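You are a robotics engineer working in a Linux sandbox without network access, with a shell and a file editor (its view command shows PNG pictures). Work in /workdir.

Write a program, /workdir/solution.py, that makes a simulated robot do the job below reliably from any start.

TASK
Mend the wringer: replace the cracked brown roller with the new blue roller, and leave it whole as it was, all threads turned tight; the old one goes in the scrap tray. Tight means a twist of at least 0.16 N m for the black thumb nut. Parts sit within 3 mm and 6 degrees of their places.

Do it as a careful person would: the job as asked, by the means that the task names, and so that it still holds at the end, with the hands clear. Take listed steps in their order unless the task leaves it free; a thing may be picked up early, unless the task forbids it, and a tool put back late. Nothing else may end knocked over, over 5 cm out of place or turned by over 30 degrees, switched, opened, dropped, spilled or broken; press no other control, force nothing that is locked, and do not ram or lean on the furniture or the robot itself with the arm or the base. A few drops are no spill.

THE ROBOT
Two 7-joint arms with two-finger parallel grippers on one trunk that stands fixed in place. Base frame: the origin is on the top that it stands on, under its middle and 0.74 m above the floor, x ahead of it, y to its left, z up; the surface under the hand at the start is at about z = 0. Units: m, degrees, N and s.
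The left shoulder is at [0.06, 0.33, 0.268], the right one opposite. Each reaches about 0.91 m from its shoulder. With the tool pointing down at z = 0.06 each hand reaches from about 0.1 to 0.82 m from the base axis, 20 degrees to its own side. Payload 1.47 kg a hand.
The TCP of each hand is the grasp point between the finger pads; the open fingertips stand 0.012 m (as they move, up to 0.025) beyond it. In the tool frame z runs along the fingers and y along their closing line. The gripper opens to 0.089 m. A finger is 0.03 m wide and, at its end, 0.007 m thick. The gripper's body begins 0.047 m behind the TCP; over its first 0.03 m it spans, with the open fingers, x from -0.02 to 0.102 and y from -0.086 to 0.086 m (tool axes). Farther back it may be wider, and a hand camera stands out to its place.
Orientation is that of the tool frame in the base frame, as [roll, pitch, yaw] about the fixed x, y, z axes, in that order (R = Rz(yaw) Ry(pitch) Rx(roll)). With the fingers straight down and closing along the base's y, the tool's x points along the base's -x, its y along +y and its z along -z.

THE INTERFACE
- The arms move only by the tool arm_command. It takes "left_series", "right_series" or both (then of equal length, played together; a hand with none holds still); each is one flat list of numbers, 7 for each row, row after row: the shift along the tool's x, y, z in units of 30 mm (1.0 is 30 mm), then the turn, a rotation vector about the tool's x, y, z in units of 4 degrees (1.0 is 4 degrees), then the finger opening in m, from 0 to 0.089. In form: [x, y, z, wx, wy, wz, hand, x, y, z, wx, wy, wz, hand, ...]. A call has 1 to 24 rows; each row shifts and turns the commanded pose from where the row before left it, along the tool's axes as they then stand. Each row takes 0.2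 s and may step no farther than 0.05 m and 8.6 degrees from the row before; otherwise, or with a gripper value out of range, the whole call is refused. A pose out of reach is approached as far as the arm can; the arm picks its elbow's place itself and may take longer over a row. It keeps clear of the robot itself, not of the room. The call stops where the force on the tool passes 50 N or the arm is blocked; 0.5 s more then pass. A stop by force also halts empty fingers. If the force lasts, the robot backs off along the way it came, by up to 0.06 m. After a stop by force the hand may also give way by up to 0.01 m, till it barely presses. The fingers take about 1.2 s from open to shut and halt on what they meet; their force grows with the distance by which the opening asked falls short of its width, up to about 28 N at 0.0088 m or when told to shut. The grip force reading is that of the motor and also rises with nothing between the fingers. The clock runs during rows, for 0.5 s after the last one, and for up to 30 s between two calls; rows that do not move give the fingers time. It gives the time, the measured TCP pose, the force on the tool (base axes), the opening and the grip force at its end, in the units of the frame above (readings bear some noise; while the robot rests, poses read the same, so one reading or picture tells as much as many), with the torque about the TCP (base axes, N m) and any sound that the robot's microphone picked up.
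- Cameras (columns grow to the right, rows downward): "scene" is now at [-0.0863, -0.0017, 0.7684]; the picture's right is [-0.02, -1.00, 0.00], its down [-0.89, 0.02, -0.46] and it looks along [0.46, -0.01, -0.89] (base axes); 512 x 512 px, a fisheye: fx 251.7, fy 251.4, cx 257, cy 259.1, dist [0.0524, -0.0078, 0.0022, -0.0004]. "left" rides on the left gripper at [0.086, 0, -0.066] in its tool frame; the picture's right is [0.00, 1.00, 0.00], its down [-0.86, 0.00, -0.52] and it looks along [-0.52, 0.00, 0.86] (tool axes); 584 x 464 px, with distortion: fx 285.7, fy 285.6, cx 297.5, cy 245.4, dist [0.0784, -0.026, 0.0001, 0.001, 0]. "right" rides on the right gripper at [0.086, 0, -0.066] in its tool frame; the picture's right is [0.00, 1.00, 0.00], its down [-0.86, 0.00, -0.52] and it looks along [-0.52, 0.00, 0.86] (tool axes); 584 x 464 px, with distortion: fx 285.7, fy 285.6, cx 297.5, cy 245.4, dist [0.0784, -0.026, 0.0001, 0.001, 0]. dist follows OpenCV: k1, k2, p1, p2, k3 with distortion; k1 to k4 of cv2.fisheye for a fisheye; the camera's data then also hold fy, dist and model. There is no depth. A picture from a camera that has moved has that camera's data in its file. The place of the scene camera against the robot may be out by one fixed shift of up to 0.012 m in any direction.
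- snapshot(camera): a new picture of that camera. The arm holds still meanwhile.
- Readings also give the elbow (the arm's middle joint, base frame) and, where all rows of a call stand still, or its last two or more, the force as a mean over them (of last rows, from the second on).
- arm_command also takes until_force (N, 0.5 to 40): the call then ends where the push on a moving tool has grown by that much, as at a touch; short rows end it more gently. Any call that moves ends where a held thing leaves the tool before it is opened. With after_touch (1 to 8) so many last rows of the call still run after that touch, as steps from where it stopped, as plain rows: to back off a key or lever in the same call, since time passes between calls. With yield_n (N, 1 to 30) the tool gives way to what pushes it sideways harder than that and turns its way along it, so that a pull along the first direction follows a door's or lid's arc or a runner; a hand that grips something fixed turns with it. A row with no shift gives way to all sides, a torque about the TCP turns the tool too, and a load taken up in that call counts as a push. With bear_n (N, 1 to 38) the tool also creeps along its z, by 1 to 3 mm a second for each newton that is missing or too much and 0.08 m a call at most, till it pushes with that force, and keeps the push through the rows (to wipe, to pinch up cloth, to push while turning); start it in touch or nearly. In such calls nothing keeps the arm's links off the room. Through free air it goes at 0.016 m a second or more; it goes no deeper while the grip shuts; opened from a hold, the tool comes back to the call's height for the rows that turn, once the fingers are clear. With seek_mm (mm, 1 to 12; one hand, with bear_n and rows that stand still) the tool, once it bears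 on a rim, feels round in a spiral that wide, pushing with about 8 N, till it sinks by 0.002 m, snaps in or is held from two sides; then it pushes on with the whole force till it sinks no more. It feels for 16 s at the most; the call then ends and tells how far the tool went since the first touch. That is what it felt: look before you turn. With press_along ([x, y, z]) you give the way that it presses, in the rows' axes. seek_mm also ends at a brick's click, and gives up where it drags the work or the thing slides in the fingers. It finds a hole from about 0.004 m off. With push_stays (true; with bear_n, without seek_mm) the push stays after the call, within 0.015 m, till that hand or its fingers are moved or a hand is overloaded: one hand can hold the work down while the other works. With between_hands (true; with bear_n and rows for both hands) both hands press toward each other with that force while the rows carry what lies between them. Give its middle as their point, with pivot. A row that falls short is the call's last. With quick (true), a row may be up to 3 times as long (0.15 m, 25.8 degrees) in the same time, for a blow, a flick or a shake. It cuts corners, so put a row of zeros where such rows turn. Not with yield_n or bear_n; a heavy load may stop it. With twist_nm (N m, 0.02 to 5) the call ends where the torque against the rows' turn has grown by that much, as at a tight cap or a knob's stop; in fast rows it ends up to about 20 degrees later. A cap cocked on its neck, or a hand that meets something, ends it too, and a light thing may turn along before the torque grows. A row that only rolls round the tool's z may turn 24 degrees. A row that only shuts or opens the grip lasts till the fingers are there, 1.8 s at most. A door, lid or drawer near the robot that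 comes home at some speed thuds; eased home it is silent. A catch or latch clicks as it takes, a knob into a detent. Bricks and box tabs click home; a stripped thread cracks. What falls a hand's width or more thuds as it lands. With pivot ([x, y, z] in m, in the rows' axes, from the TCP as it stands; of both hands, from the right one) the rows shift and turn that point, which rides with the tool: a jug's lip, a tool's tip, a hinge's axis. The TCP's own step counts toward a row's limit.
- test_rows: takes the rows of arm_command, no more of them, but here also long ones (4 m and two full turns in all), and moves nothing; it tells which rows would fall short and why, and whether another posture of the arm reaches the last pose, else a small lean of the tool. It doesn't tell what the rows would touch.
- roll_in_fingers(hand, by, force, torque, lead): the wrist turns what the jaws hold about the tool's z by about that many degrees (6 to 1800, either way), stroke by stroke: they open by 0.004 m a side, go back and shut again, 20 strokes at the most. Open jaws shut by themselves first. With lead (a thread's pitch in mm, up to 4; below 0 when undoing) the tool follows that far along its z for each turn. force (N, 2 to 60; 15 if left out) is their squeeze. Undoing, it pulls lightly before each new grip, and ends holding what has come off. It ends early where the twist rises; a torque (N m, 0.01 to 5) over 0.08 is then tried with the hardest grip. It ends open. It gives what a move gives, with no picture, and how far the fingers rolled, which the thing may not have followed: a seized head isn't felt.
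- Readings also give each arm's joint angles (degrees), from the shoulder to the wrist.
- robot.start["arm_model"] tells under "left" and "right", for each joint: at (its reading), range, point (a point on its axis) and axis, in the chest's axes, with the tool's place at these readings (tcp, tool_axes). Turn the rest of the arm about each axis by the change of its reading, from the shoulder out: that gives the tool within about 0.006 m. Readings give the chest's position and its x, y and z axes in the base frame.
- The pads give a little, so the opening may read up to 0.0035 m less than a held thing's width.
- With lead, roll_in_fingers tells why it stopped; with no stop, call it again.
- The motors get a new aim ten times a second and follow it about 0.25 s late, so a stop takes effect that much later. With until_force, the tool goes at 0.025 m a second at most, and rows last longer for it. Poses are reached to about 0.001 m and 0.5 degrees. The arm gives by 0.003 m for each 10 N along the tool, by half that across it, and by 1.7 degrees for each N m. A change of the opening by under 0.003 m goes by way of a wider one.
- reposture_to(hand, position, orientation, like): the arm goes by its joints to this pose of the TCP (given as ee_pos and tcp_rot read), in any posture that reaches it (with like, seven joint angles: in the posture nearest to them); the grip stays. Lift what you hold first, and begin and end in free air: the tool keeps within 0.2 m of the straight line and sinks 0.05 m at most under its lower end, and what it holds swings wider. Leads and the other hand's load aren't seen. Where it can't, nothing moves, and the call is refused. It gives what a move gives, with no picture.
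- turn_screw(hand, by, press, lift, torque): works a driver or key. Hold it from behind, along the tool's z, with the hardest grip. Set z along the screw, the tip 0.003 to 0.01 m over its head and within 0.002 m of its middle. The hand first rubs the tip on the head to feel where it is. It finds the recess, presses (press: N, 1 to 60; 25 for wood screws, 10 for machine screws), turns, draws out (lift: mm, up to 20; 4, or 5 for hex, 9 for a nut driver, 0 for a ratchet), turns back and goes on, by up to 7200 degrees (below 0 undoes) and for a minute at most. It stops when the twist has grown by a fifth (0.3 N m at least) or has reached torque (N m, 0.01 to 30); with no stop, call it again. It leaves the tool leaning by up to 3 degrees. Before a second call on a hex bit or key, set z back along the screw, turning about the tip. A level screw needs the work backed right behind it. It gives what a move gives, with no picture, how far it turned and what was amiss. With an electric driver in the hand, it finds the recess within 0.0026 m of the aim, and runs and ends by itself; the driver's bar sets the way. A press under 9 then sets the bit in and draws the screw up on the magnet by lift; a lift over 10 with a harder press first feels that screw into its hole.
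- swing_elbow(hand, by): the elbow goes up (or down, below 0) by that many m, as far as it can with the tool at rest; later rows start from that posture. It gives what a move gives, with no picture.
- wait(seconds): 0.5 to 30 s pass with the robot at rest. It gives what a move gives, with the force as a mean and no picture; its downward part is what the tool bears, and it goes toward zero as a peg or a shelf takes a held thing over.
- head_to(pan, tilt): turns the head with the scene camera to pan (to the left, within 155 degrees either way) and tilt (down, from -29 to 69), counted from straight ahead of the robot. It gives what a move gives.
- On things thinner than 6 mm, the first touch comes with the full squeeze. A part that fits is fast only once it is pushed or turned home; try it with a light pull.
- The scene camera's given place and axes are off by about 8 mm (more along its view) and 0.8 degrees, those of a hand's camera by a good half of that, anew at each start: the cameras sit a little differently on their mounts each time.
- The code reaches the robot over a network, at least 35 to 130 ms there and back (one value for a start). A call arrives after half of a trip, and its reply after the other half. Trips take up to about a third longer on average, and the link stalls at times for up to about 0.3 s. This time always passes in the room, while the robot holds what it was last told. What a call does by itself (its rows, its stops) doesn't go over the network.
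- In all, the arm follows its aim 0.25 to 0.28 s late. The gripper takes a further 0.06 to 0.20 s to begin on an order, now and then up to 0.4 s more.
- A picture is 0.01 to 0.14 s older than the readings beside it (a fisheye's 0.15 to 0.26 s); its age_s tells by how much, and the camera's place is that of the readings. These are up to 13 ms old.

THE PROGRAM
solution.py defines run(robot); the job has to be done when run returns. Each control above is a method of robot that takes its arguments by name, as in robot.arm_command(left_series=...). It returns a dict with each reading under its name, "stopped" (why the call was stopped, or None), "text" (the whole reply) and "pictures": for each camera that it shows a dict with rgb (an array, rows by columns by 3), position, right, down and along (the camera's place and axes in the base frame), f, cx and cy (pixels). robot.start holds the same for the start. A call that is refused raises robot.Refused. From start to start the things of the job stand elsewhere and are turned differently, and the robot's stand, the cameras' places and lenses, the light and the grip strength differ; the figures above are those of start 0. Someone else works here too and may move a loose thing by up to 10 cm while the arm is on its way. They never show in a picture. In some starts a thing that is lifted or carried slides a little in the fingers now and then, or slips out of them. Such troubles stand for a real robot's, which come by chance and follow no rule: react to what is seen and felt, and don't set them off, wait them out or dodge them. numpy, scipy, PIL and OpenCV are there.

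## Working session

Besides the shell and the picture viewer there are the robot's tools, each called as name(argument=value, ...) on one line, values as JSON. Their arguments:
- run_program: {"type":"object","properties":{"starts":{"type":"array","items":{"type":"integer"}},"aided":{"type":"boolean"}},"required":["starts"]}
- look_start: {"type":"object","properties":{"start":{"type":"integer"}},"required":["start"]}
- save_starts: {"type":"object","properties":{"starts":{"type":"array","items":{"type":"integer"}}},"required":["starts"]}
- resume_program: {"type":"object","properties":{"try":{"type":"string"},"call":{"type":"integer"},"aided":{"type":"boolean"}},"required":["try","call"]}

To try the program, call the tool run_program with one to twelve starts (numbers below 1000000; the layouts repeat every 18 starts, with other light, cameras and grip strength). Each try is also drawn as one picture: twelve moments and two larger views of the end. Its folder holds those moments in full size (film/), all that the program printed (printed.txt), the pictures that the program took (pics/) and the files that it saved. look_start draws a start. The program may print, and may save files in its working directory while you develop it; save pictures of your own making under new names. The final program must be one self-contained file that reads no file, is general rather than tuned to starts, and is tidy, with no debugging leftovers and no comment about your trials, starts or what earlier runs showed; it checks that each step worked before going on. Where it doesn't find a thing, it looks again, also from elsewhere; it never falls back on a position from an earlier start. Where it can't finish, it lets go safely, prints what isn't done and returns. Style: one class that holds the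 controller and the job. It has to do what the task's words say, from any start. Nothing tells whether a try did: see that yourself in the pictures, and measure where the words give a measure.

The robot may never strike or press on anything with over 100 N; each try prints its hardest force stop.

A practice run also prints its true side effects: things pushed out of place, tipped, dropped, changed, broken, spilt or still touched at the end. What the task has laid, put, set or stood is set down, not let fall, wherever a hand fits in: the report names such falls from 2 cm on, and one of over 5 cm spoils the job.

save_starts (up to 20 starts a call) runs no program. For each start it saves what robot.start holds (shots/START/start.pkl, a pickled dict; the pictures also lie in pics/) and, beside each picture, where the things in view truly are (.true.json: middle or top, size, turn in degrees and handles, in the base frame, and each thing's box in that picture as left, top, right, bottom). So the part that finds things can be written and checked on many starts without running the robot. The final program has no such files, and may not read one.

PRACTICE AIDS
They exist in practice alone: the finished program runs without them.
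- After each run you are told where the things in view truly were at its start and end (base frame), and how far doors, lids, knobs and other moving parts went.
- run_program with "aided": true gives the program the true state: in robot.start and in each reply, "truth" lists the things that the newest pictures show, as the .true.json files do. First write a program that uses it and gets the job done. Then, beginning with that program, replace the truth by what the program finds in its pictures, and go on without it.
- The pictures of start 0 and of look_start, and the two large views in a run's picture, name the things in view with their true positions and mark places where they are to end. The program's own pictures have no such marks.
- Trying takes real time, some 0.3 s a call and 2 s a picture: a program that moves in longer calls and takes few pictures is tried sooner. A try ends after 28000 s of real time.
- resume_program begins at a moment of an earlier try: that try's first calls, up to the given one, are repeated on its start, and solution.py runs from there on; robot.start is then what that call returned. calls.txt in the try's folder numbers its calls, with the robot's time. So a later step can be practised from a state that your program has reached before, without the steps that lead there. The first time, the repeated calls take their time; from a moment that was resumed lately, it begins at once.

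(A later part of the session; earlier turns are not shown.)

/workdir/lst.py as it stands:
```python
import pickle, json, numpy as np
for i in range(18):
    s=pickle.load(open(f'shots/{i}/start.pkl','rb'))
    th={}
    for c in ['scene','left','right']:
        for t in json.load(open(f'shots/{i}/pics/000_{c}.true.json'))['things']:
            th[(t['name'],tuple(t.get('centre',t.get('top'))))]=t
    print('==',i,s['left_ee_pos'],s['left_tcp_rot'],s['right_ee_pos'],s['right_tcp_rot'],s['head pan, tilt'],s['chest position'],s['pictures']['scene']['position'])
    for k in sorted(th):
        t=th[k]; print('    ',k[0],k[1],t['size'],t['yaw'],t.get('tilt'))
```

```bash
cd /workdir; ls; ls dev runs; cat dev/base.py dev/base2.py dev/e7.py dev/cam.py
```

```text
dev
lst.py
pics
runs
shots
solution.py
start0
dev:
base.py
base2.py
c1.py
cam.py
e1.py
e2.py
e3.py
e4.py
e5.py
e6.py
e7.py
kin.py
mont.py
o1.py

runs:
002_start3
003_start0
004_start0
005_start0
006_start1
006_start11
006_start2
006_start4
007_start3
008_start0
008_start13
008_start18
008_start3
008_start31
008_start36
008_start49
008_start54
import numpy as np, cv2, pickle
from scipy.spatial.transform import Rotation as Rot

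def rpy(a): return Rot.from_euler('xyz', a, degrees=True).as_matrix()
DOWN = np.diag([-1., 1., -1.])
def rz(d): return Rot.from_euler('z', d, degrees=True).as_matrix()
def ry(d): return Rot.from_euler('y', d, degrees=True).as_matrix()
def rx(d): return Rot.from_euler('x', d, degrees=True).as_matrix()
CAM_P = np.array([0.086, 0, -0.066])
CAM_R = np.array([[0, 1, 0], [-0.856, 0, -0.517], [-0.517, 0, 0.856]]).T

class B:
    def __init__(s, robot):
        s.r = robot; s.last = robot.start
        s.grip = {h: min(0.089, s.last[h + '_grip_width']) for h in ('left', 'right')}
        s.n = 0
    def pose(s, h):
        return np.array(s.last[h + '_ee_pos'], float), rpy(s.last[h + '_tcp_rot'])
    def rows(s, h, p, R, g, step=0.045, ang=8.0, start=None):
        p0, R0 = start or s.pose(h)
        rv = Rot.from_matrix(R0.T @ R).as_rotvec()
        n = max(1, int(np.ceil(max(np.linalg.norm(p - p0) / step, np.degrees(np.linalg.norm(rv)) / ang))))
        out = []
        for i in range(n):
            Ri = R0 @ Rot.from_rotvec(rv * i / n).as_matrix()
            out.append(list(Ri.T @ (p - p0) / n / 0.03) + list(np.degrees(rv) / n / 4) + [g])
        return out
    def cmd(s, h, rows, **kw):
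        for i in range(0, len(rows), 24):
            s.last = s.r.arm_command(**{h + '_series': [float(v) for r in rows[i:i + 24] for v in r]}, **kw)
            if s.last['stopped']:
                print('STOPPED', s.last['stopped']); break
        return s.last
    def move(s, h, p, R=None, g=None, step=0.045, ang=8.0, **kw):
        p = np.array(p, float)
        if R is None: R = s.pose(h)[1]
        if g is not None: s.grip[h] = g
        s.cmd(h, s.rows(h, p, R, s.grip[h], step, ang), **kw)
        q, Q = s.pose(h)
        print('move', h, np.round(p, 4), 'err', np.round((q - p) * 1000, 1), round(np.degrees(Rot.from_matrix(Q.T @ R).magnitude()), 1), 'F', s.last[h + '_contact_force'], 'w', s.last[h + '_grip_width'], 'J', s.last[h + '_joint angles'], 't', s.last['time'])
    def setgrip(s, h, g):
        s.grip[h] = g
        s.cmd(h, [[0] * 6 + [g]])
        print('grip', h, g, s.last[h + '_grip_width'], s.last[h + '_finger_force'], 'F', s.last[h + '_contact_force'])
    def snap(s, cam, name=None):
        r = s.r.snapshot(camera=cam)
        pic = r['pictures'][cam]
        if name:
            pickle.dump((pic, r.get('truth'), {k: v for k, v in s.last.items() if k not in ('pictures',)}), open(name + '.pkl', 'wb'))
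            cv2.imwrite(name + '.png', pic['rgb'][:, :, ::-1])
        return pic
    def campose(s, c, target, right):
        c = np.array(c, float); a = np.array(target) - c; a /= np.linalg.norm(a)
        r = np.array(right, float); r -= a * (r @ a); r /= np.linalg.norm(r)
        Rc = np.array([r, np.cross(a, r), a]).T
        R = Rot.from_matrix(Rc @ CAM_R.T).as_matrix()
        return c - R @ CAM_P, R

def axrot(a, t):
    K = np.array([[0, -a[2], a[1]], [a[2], 0, -a[0]], [-a[1], a[0], 0]])
    return np.eye(3) + np.sin(t) * K + (1 - np.cos(t)) * K @ K
class Arm:
    def __init__(s, m, chest):
        s.ax = np.array(m['axis']); s.ax /= np.linalg.norm(s.ax, axis=1)[:, None]
        s.pt = np.array(m['point']) + chest; s.at = np.array(m['at']); s.tcp = np.array(m['tcp']) + chest
        s.R = Rot.from_matrix(np.array(m['tool_axes']).T).as_matrix(); s.lim = np.array(m['range'])
        s.sg = s.ax[0][2]
    def fk(s, q):
        R = np.eye(3); t = np.zeros(3); P = []; A = []
        for i in range(7):
            P.append(R @ s.pt[i] + t); A.append(R @ s.ax[i])
            Ri = axrot(s.ax[i], np.radians(q[i] - s.at[i]))
            t = R @ (s.pt[i] - Ri @ s.pt[i]) + t; R = R @ Ri
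        return R @ s.tcp + t, R @ s.R, np.array(P), np.array(A)
    def ik(s, p, R, q=None):
        d = p - s.pt[0]; az = np.degrees(np.arctan2(d[1], d[0]))
        if q is None:
            yaw = np.degrees(np.arctan2(R[1, 0], R[0, 0]))
            q = np.array([s.sg * az, -10, 0, 120, 0, 70, s.sg * ((az - yaw + 180) % 360 - 180)], float)
        q = np.array(q, float)
        for it in range(60):
            x, Q, P, A = s.fk(q)
            e = np.r_[p - x, 0.3 * Rot.from_matrix(R @ Q.T).as_rotvec()]
            if np.linalg.norm(e) < 1e-4 and it > 15: return q
            J = np.vstack([np.cross(A, x - P).T, 0.3 * A.T])
            Ji = J.T @ np.linalg.inv(J @ J.T + 1e-5 * np.eye(6))
            g = -0.3 * np.radians(q) * [0, 0, 1, 0, 0, 0, 0] * (it < 30)
            dq = Ji @ e + g - Ji @ (J @ g)
            dq *= min(1, 0.4 / np.abs(dq).max())
            q = np.clip(q + np.degrees(dq), s.lim[:, 0] + 1, s.lim[:, 1] - 1)
        return q if np.linalg.norm(e) < 1e-3 else None
OUT = rz(180) @ DOWN
LOG = open('log.txt', 'w')
def log(*a):
    print(*a, file=LOG, flush=True)
class C(B):
    def __init__(s, robot):
        super().__init__(robot)
        s.A = {h: Arm(robot.start['arm_model'][h], np.array(robot.start['chest position'])) for h in ('left','right')}
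    def st(s, h, tag):
        r = s.last
        log(tag, r['time'], r[h+'_ee_pos'], r[h+'_tcp_rot'], 'F', r.get(h+'_mean force', r[h+'_contact_force']), 'T', r[h+'_ft_torque'], 'w', r[h+'_grip_width'], r[h+'_finger_force'], np.round(r[h+'_joint angles']).astype(int).tolist(), (r['stopped'] or '')[:70], r.get('sound',''))
    def cmd(s, h, rows, **kw):
        for i in range(0, len(rows), 24):
            s.last = s.r.arm_command(**{h + '_series': [float(v) for r in rows[i:i + 24] for v in r]}, **kw)
            if s.last['stopped']:
                if 'as much as was asked' not in s.last['stopped'] and 'twist_nm' not in kw:
                    s.st(h, 'STOP'); raise RuntimeError(s.last['stopped'])
                break
        return s.last
    def move(s, h, p, R=None, g=None, step=0.045, ang=8.0, tag='move', **kw):
        p = np.array(p, float)
        if R is None: R = s.pose(h)[1]
        if g is not None: s.grip[h] = g
        s.cmd(h, s.rows(h, p, R, s.grip[h], step, ang), **kw)
        s.st(h, tag)
    def fine(s, h, p, R, tol=0.0007):
        for i in range(4):
            q, Q = s.pose(h)
            if np.linalg.norm(q - p) < tol and Rot.from_matrix(Q.T @ R).magnitude() < 0.006: break
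            s.move(h, p, R, tag='fine')
    def setgrip(s, h, g):
        s.grip[h] = g
        s.cmd(h, [[0] * 6 + [g]]); s.st(h, 'grip%.3f' % g)
    def rep(s, h, p, R):
        q = s.A[h].ik(np.array(p), R)
        s.last = s.r.reposture_to(hand=h, position=[float(v) for v in p], orientation=[float(v) for v in Rot.from_matrix(R).as_euler('xyz',degrees=True)], like=[float(v) for v in q])
        s.st(h, 'rep')
    def roll(s, deg, dz, g):
        n = int(np.ceil(abs(deg)/23.9))
        return [[0,0,dz/n/0.03,0,0,deg/n/4,g]]*n
    def tr(s, cam='scene', keys=('nut','bar','spring','bearing','roller')):
        log('TRUTH', [(t['name'][-7:], t['centre'], t['yaw'], t['tilt']) for t in s.r.snapshot(camera=cam)['truth'] if any(k in t['name'] for k in keys)])
    def radial(s, h, p):
        d = np.array(p) - s.A[h].pt[0]
        return rz(np.degrees(np.arctan2(d[1], d[0]))) @ OUT
    def unscrew(s, h, c):
        c = np.array([c[0], c[1], 0.2145]); R0 = s.radial(h, c)
        s.grip[h] = 0.05
        s.rep(h, c + [0, 0, 0.07], R0 @ rz(60))
        s.move(h, c, R0 @ rz(60), step=0.02)
        for a in (60, 150):
            R = R0 @ rz(a)
            if a == 150: s.cmd(h, [[0]*6+[0.045]] + s.roll(90, 0, 0.045))
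            s.setgrip(h, 0.02)
            p, Q = s.pose(h); c += Q[:, 1] * (Q[:, 1] @ (p + Q[:,2]*0.018 - c + [0,0,0.018])); c[2] = 0.2145
            log('centre', c)
        Ra = R0 @ rz(150); Rb = R0 @ rz(-150)
        s.setgrip(h, 0.042)
        for k in range(12):
            s.fine(h, c, Ra, 0.001)
            s.grip[h] = 0.02
            s.cmd(h, [[0]*6+[0.02]] + s.roll(-300, -0.00104, 0.02)); s.st(h, 'turned')
            c[2] += 0.00104
            if k >= 4:
                z0 = s.pose(h)[0][2]
                s.cmd(h, [[0,0,-0.1,0,0,0,0.02]]*2+[[0]*6+[0.02]]*2); s.st(h, 'pull')
                if s.pose(h)[0][2] - z0 > 0.0035 and s.last[h+'_mean force'][2] > -3: break
                s.cmd(h, [[0,0,0.2,0,0,0,0.02]])
            s.grip[h] = 0.042
            s.cmd(h, [[0]*6+[0.042]] + s.roll(300, 0, 0.042)); s.st(h, 'back')
        s.move(h, c + [0, 0, 0.04], step=0.01)
        return c
    def put(s, h, p, R, g, z=0.3):
        p = np.array(p)
        s.move(h, [*s.pose(h)[0][:2], z])
        s.rep(h, [p[0], p[1], z], R)
        s.move(h, p + [0, 0, 0.015], R)
        s.move(h, p - [0, 0, 0.01], R, step=0.004, until_force=2.5, tag='down')
        s.setgrip(h, g)
        s.move(h, [p[0], p[1], z], R)
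def truth(b, h, key, near, cam=None):
    r = b.r.snapshot(camera=cam or h)
    c = [t for t in r['truth'] if key in t['name']]
    if not c: log('unseen', key); return None
    t = min(c, key=lambda t: np.linalg.norm(np.array(t['centre']) - near))
    p, R = b.pose(h)
    log('TRUTH', key, t['centre'], t['yaw'], t['tilt'], 'in tool', np.round(R.T @ (np.array(t['centre']) - p) * 1000, 1))
    return np.array(t['centre'])
def carry(b, h, p, R, key, z=0.27):
    b.move(h, [*b.pose(h)[0][:2], z])
    truth(b, h, key, b.pose(h)[0])
    b.rep(h, [p[0], p[1], z], R)
    if b.last['stopped']: raise RuntimeError(key + b.last['stopped'])
    truth(b, h, key, b.pose(h)[0])
def down(b, h, p, R, g, key, f=2.5, above=0.015, name=None):
    b.move(h, p + [0, 0, above], R)
    if np.linalg.norm(b.pose(h)[0] - p - [0,0,above]) > 0.008: raise RuntimeError('short')
    b.fine(h, p + [0, 0, above], R)
    if name: b.snap(h, name + '_pre')
    b.move(h, p - [0, 0, 0.006], R, step=0.004, until_force=f, tag='down')
    q = b.pose(h)[0]
    truth(b, h, key, q)
    if g:
        b.setgrip(h, g)
        truth(b, h, key, q)
        b.move(h, q + [0, 0, 0.06], R)
        if name: b.snap(h, name + '_post')
    return q
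def pick(b, h, p, R, g, z=0.27, sq=0.0):
    b.grip[h] = g
    b.move(h, [*b.pose(h)[0][:2], z])
    b.rep(h, [p[0], p[1], z], R)
    b.move(h, p + [0,0,0.04], R)
    b.move(h, p, R, step=0.01, until_force=8); b.fine(h, p, R)
    b.setgrip(h, sq)
    return b.pose(h)[0]
def screw(b, h, c):
    R0 = b.radial(h, c); Ra = R0 @ rz(-150)
    c = c.copy(); c[2] = b.pose(h)[0][2]
    for k in range(12):
        b.grip[h] = 0.02
        b.cmd(h, [[0]*6+[0.02]] + b.roll(300, 0.00104, 0.02), twist_nm=0.12); b.st(h, 'turned')
        if b.last['stopped']: break
        truth(b, h, 'nut', c)
        c[2] = max(0.2135, c[2] - 0.00104)
        b.grip[h] = 0.042
        b.cmd(h, [[0]*6+[0.042]] + b.roll(-300, 0, 0.042)); b.fine(h, c, Ra, 0.001)
    truth(b, h, 'nut', c)
    b.last = b.r.roll_in_fingers(hand=h, by=360, force=30, torque=0.25, lead=1.25); b.st(h, 'tight')
    log(b.last['text'].split('head pan')[-1]); log({k: v for k, v in b.last.items() if not k.startswith(('left', 'right', 'truth', 'pict', 'text', 'chest'))})
    truth(b, h, 'nut', c)
    b.grip[h] = 0.05
    b.move(h, c + [0,0,0.06])
def run(robot):
    b = C(robot); h = 'left'
    c = [t for t in robot.start['truth'] if t['name']=='black thumb nut']
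    c = np.mean([t['centre'] for t in c], 0) * [1,1,0]
    blue = [t for t in robot.start['truth'] if t['name']=='blue roller'][0]
    b.rep('right', [0.2,-0.62,0.35], rz(-65)@OUT)
    rods = []; nuts = []
    for i, sg in enumerate((1, -1)):
        rods.append(b.unscrew(h, c + [0,0.15*sg,0]))
        p = c + [0.02+0.08*i, 0.46, 0.027]; R = b.radial(h, p)
        carry(b, h, p, R, 'nut'); nuts.append((down(b, h, p, R, 0.05, 'nut', name='nutpark%d' % i), R))
    c = (rods[0] + rods[1]) / 2 * [1,1,0]
    Rb = rz(-90)@OUT
    pbar = pick(b, h, c + [0,0,0.192], Rb, 0.06)
    b.move(h, c+[0,0,0.225], Rb, step=0.005)
    p = c + [0.14,0,0.026]
    carry(b, h, p, Rb, 'bar', 0.25); qbar = down(b, h, p, Rb, 0.055, 'bar', name='barpark')
    Rl = OUT @ ry(32); bear = []
    for i, sg in enumerate((1, -1)):
        tip = c + [0, 0.105*sg, 0.123]
        Rl = DOWN @ ry(32)
        p = tip - Rl[:, 2] * 0.022
        pb = pick(b, h, p, Rl, 0.036)
        b.snap(h, 'beargrip%d' % i)
        b.move(h, pb + [0,0,0.04], Rl, step=0.005); b.snap(h, 'bearup%d' % i)
        p = c + [0.05+0.08*i, 0.55, pb[2] - 0.108]; R = rz(90) @ Rl
        carry(b, h, p, R, 'bearing'); bear.append((pb, Rl, down(b, h, p, R, 0.04, 'bearing', name='bearpark%d' % i), R))
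    for nm, p, R in [('a',[0.0,0.085,0.23],OUT),('b',[0.0,0.085,0.23],rz(-90)@OUT)]:
        b.grip[h] = 0.089
        b.move(h, [*b.pose(h)[0][:2], 0.27]); b.rep(h, c + p + [0,0,0.04], R); b.move(h, c + p, R); b.snap(h, 'slot' + nm)
    b.move(h, [*b.pose(h)[0][:2], 0.3]); b.rep(h, [0.25, 0.6, 0.3], rz(50) @ OUT)
    h = 'right'; Rr = rz(90) @ OUT
    pr = pick(b, h, c + [0,0,0.118], Rr, 0.06); b.snap(h, 'oldgrip')
    b.move(h, pr + [0,0,0.05], Rr, step=0.005); b.snap(h, 'oldup')
    p = c + [0.07, -0.35, 0.040]
    carry(b, h, p, OUT, 'cracked'); down(b, h, p, OUT, 0.055, 'cracked', name='tray')
    b.move(h, [*b.pose(h)[0][:2], 0.3]); b.rep(h, [0.2,-0.62,0.35], rz(-65)@OUT)
    h = 'left'
    b.grip[h] = 0.089
    b.rep(h, [blue['centre'][0], blue['centre'][1], 0.27], b.radial(h, blue['centre']))
    r = robot.snapshot(camera=h); t = [t for t in r['truth'] if t['name']=='blue roller']
    if t: blue = t[0]
    log(blue)
    yaw = blue['yaw']; az = np.degrees(np.arctan2(blue['centre'][1]-0.33, blue['centre'][0]-0.06))
    yaw = az + (yaw - az + 90) % 180 - 90
    R = rz(yaw) @ OUT
    pick(b, h, np.array(blue['centre']) + [0,0,0.016], R, 0.056); b.snap(h, 'newgrip')
    p = c + [0,0,0.118]
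    carry(b, h, p, Rb, 'blue'); down(b, h, p, Rb, 0.06, 'blue', f=5, above=0.045, name='new')
    for i, (pb, Rl, q, R) in enumerate(bear):
        q2 = pick(b, h, q, R, 0.04)
        carry(b, h, pb, Rl, 'bearing'); down(b, h, pb + Rl @ R.T @ (q2 - q), Rl, 0.036, 'bearing', f=4, above=0.04, name='bear%d' % i)
    q2 = pick(b, h, qbar, Rb, 0.055)
    carry(b, h, pbar, Rb, 'bar', 0.25); down(b, h, pbar + q2 - qbar, Rb, 0.06, 'bar', f=5, above=0.045, name='bar')
    for rod, (q, R) in zip(rods, nuts):
        q2 = pick(b, h, q, R, 0.05, sq=0.02)
        Ra = b.radial(h, rod) @ rz(-150)
        p = np.array([rod[0], rod[1], 0.221]) + Ra @ R.T @ (q2 - q) * [1,1,0]
        carry(b, h, p, Ra, 'nut'); down(b, h, p, Ra, None, 'nut', f=3, name='nuton')
        screw(b, h, rod)
    b.move(h, [*b.pose(h)[0][:2], 0.35])
    b.tr()
import numpy as np, cv2
def project(pic, P):
    P=np.asarray(P,float); d=P-np.array(pic['position'])
    x=d@np.array(pic['right']); y=d@np.array(pic['down']); z=d@np.array(pic['along'])
    k=np.array(pic['dist'])
    if pic['model']=='fisheye':
        r=np.hypot(x,y)+1e-12; t=np.arctan2(r,z); t2=t*t
        s=t*(1+t2*(k[0]+t2*(k[1]+t2*(k[2]+t2*k[3]))))/r
        u,v=x*s,y*s
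    else:
        zz=np.maximum(z,1e-6); a=x/zz;b=y/zz; r2=np.minimum(a*a+b*b,2.2)
        s=1+r2*(k[0]+r2*(k[1]+r2*k[4]))
        u=a*s+2*k[2]*a*b+k[3]*(r2+2*a*a); v=b*s+k[2]*(r2+2*b*b)+2*k[3]*a*b
    return np.stack([pic['cx']+pic['f']*u, pic['cy']+pic['fy']*v],-1)
def ortho(pic,x0,x1,y0,y1,res,z=0):
    X,Y=np.meshgrid(np.arange(x1,x0,-res),np.arange(y1,y0,-res),indexing='ij')
    uv=project(pic,np.stack([X,Y,np.full_like(X,z)],-1)).astype(np.float32)
    return cv2.remap(pic['rgb'],uv[...,0],uv[...,1],cv2.INTER_LINEAR)
```

View /workdir/start0/pics/000_scene.png

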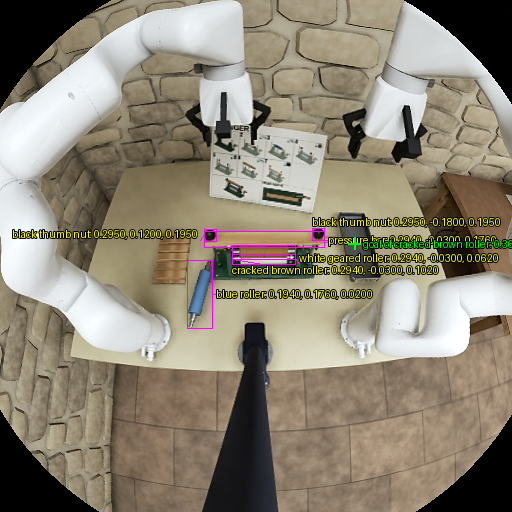

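```bash
cd /workdir; cat dev/mont.py; python3 dev/mont.py /tmp/m.png 4 0.75 $(for i in 0 1 2 4 5 7 8 9 10 11 12 14; do echo shots/$i/pics/000_scene.png; done); ls shots/0/pics; ls runs/008_start13; cat shots/0/pics/000_scene.true.json | head -c 3000
```

```text
import sys
from PIL import Image
# mont.py out cols scale files...
out,cols,sc=sys.argv[1],int(sys.argv[2]),float(sys.argv[3]); fs=sys.argv[4:]
ims=[]
for f in fs:
    crop=None
    if '@' in f: f,c=f.split('@'); crop=tuple(map(int,c.split(',')))
    im=Image.open(f).convert('RGB')
    if crop: im=im.crop(crop)
    ims.append(im.resize((int(im.width*sc),int(im.height*sc)),Image.BICUBIC))
w=max(i.width for i in ims);h=max(i.height for i in ims)
W=Image.new('RGB',(w*cols,h*((len(ims)+cols-1)//cols)))
for k,i in enumerate(ims): W.paste(i,((k%cols)*w,(k//cols)*h))
W.save(out)
000_left.json
000_left.png
000_left.true.json
000_right.json
000_right.png
000_right.true.json
000_scene.json
000_scene.png
000_scene.true.json
bar_post.pkl
bar_post.png
bar_pre.pkl
bar_pre.png
barpark_post.pkl
barpark_post.png
barpark_pre.pkl
barpark_pre.png
bear0_post.pkl
bear0_post.png
bear0_pre.pkl
bear0_pre.png
bear1_post.pkl
bear1_post.png
bear1_pre.pkl
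bear1_pre.png
beargrip0.pkl
beargrip0.png
beargrip1.pkl
beargrip1.png
bearpark0_post.pkl
bearpark0_post.png
bearpark0_pre.pkl
bearpark0_pre.png
bearpark1_post.pkl
bearpark1_post.png
bearpark1_pre.pkl
bearpark1_pre.png
bearup0.pkl
bearup0.png
bearup1.pkl
bearup1.png
calls.txt
film
film.png
log.txt
new_post.pkl
new_post.png
new_pre.pkl
new_pre.png
newgrip.pkl
newgrip.png
nuton_pre.pkl
nuton_pre.png
nutpark0_post.pkl
nutpark0_post.png
nutpark0_pre.pkl
nutpark0_pre.png
nutpark1_post.pkl
nutpark1_post.png
nutpark1_pre.pkl
nutpark1_pre.png
oldgrip.pkl
oldgrip.png
oldup.pkl
oldup.png
pics
printed.txt
slota.pkl
slota.png
slotb.pkl
slotb.png
solution.py
tray_post.pkl
tray_post.png
tray_pre.pkl
tray_pre.png
{"time_s": 0.0, "things": [{"name": "white geared roller", "centre": [0.294, -0.03, 0.062], "size": [0.236, 0.04, 0.04], "yaw": -90.0, "tilt": 6, "foot_top_z": [0.04, 0.084], "box": [232, 254, 295, 264]}, {"name": "blue roller", "centre": [0.194, 0.176, 0.02], "size": [0.236, 0.04, 0.04], "yaw": 169.0, "tilt": 0, "foot_top_z": [0.0, 0.04], "box": [187, 260, 212, 328]}, {"name": "pressure bar", "centre": [0.294, -0.03, 0.176], "size": [0.336, 0.034, 0.02], "yaw": -90.0, "tilt": 1, "foot_top_z": [0.165, 0.186], "box": [204, 231, 324, 247]}, {"name": "bronze bearing", "centre": [0.295, 0.075, 0.129], "size": [0.024, 0.024, 0.042], "yaw": -90.0, "tilt": 1, "foot_top_z": [0.108, 0.15]}, {"name": "black thumb nut", "centre": [0.295, 0.12, 0.195], "size": [0.031, 0.031, 0.017], "yaw": -90.0, "tilt": 0, "foot_top_z": [0.187, 0.204], "box": [204, 229, 216, 241]}, {"name": "black thumb nut", "centre": [0.295, -0.18, 0.195], "size": [0.031, 0.031, 0.017], "yaw": -90.0, "tilt": 0, "foot_top_z": [0.187, 0.204], "box": [312, 228, 324, 240]}, {"name": "cracked brown roller", "centre": [0.294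, -0.03, 0.102], "size": [0.236, 0.04, 0.04], "yaw": -90.0, "tilt": 6, "foot_top_z": [0.08, 0.124], "box": [232, 245, 295, 259]}, {"name": "wringer scrap", "top": [0.365, -0.38, 0.004], "size": [0.104, 0.274], "yaw": -90.0}]}
```

View /tmp/m.png

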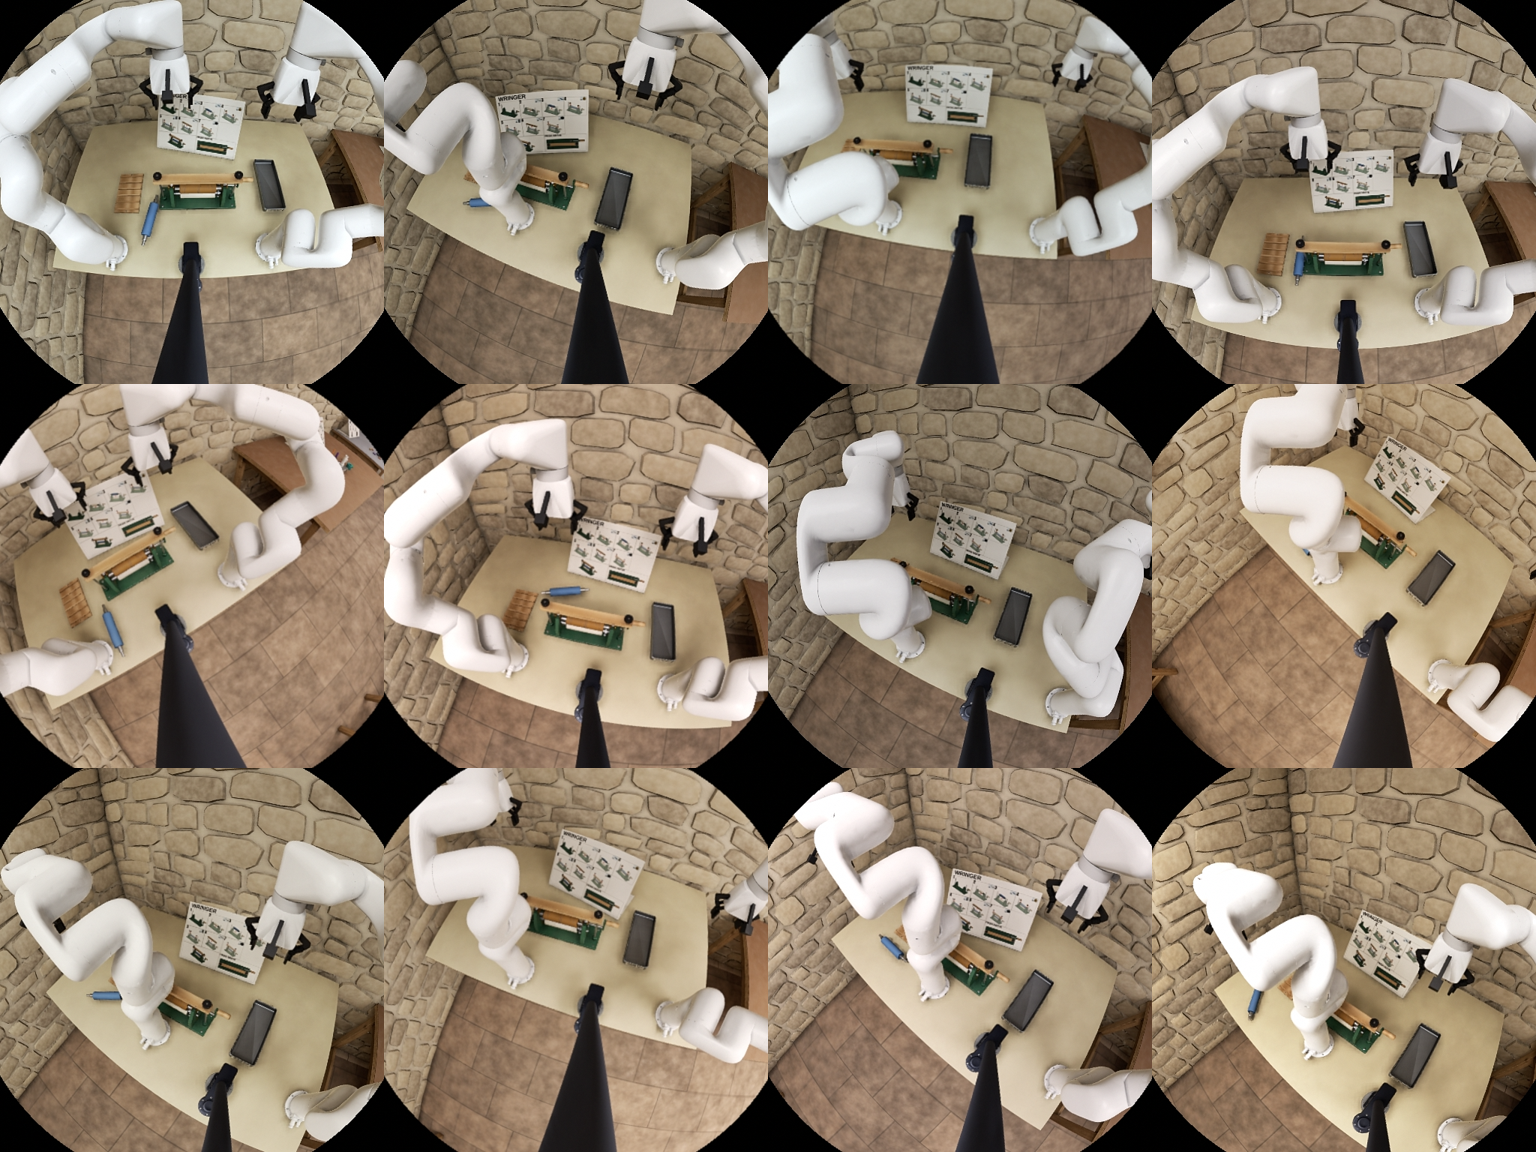

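```bash
cd /workdir; R=runs/008_start13; python3 dev/mont.py /tmp/m.png 3 0.9 $R/nutpark0_pre.png $R/nutpark1_post.png $R/barpark_pre.png $R/beargrip0.png $R/bearup0.png $R/bearpark1_post.png $R/slota.png $R/oldgrip.png $R/new_pre.png; python3 dev/mont.py /tmp/m2.png 3 0.9 $R/newgrip.png $R/new_post.png $R/bear0_pre.png $R/bear1_post.png $R/bar_pre.png $R/bar_post.png $R/nuton_pre.png $R/tray_pre.png runs/002_start3/leaf0.png; python3 lst.py | head -40
```

```text
== 0 [0.389, 0.0453, 0.4432] [-180.0, 0.0, 180.0] [0.3041, -0.2468, 0.4811] [-180.0, 0.0, -180.0] [-1.4, 62.8] [0.0001, 0.0002, 0.2679] [-0.0863 -0.0017  0.7684]
     black thumb nut (0.295, -0.18, 0.195) [0.031, 0.031, 0.017] -90.0 0
     black thumb nut (0.295, 0.12, 0.195) [0.031, 0.031, 0.017] -90.0 0
     blue roller (0.194, 0.176, 0.02) [0.236, 0.04, 0.04] 169.0 0
     bronze bearing (0.295, 0.075, 0.129) [0.024, 0.024, 0.042] -90.0 1
     cracked brown roller (0.294, -0.03, 0.102) [0.236, 0.04, 0.04] -90.0 6
     pressure bar (0.294, -0.03, 0.176) [0.336, 0.034, 0.02] -90.0 1
     white geared roller (0.294, -0.03, 0.062) [0.236, 0.04, 0.04] -90.0 6
     wringer scrap (0.365, -0.38, 0.004) [0.104, 0.274] -90.0 None
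== 1 [0.0687, 0.7305, 0.3977] [180.0, 0.0, -180.0] [0.3203, 0.0032, 0.4772] [-180.0, 0.0, 180.0] [18.1, 65.7] [0.0, -0.0002, 0.2681] [-0.0943  0.0215  0.7648]
     black thumb nut (0.195, 0.17, 0.195) [0.031, 0.031, 0.017] -90.0 0
     black thumb nut (0.195, 0.47, 0.195) [0.031, 0.031, 0.017] -90.0 0
     blue roller (0.057, 0.507, 0.02) [0.236, 0.04, 0.04] -67.0 0
     bronze bearing (0.195, 0.425, 0.129) [0.024, 0.024, 0.042] -90.0 1
     cracked brown roller (0.195, 0.32, 0.102) [0.236, 0.04, 0.04] -90.0 6
     pressure bar (0.194, 0.32, 0.176) [0.336, 0.034, 0.02] -90.0 1
     pressure spring (0.195, 0.425, 0.151) [0.018, 0.018, 0.03] -90.0 1
     white geared roller (0.195, 0.32, 0.062) [0.236, 0.04, 0.04] -90.0 6
     wringer scrap (0.265, -0.03, 0.004) [0.104, 0.274] -90.0 None
== 2 [0.3124, 0.3905, 0.4517] [180.0, 0.0, 180.0] [0.5499, -0.3301, 0.3571] [-180.0, 0.1, 179.9] [7.0, 68.8] [-0.0, -0.0003, 0.2681] [-0.0965  0.0079  0.7612]
     black thumb nut (0.295, 0.17, 0.195) [0.031, 0.031, 0.017] -90.0 0
     black thumb nut (0.295, 0.47, 0.195) [0.031, 0.031, 0.017] -90.0 0
     bronze bearing (0.295, 0.425, 0.129) [0.024, 0.024, 0.042] -90.0 1
     cracked brown roller (0.294, 0.32, 0.102) [0.236, 0.04, 0.04] -90.0 6
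     pressure bar (0.294, 0.32, 0.176) [0.336, 0.034, 0.02] -90.0 1
     white geared roller (0.294, 0.32, 0.062) [0.236, 0.04, 0.04] -90.0 6
     wringer scrap (0.365, -0.03, 0.004) [0.104, 0.274] -90.0 None
== 3 [0.3189, 0.0322, 0.3923] [180.0, 0.0, -180.0] [0.2985, -0.2537, 0.4131] [180.0, 0.0, -180.0] [19.6, 55.2] [-0.0001, -0.0001, 0.2679] [-0.0802  0.0283  0.7789]
     black thumb nut (0.295, -0.18, 0.195) [0.031, 0.031, 0.017] -90.0 0
     black thumb nut (0.295, 0.12, 0.195) [0.031, 0.031, 0.017] -90.0 0
     blue roller (0.248, 0.195, 0.02) [0.236, 0.04, 0.04] 175.0 0
     bronze bearing (0.295, -0.135, 0.129) [0.024, 0.024, 0.042] -90.0 1
     bronze bearing (0.295, 0.075, 0.129) [0.024, 0.024, 0.042] -90.0 1
     cracked brown roller (0.294, -0.03, 0.102) [0.236, 0.04, 0.04] -90.0 6
     leaflet (0.637, -0.028, 0.133) [0.42, 0.193, 0.265] -105.0 0
     pressure bar (0.294, -0.03, 0.176) [0.336, 0.034, 0.02] -90.0 1
     scrap tray (0.365, -0.38, 0.015) [0.11, 0.28, 0.03] -90.0 0
     white geared roller (0.294, -0.03, 0.062) [0.236, 0.04, 0.04] -90.0 6
     wringer scrap (0.365, -0.38, 0.004) [0.104, 0.274] -90.0 None
== 4 [0.3762, 0.1086, 0.433] [180.0, 0.0, -180.0] [0.3206, -0.2249, 0.4362] [180.0, 0.0, -180.0] [0.1, 47.9] [0.0001, 0.0001, 0.268] [-6.610e-02  2.000e-04  7.902e-01]
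```

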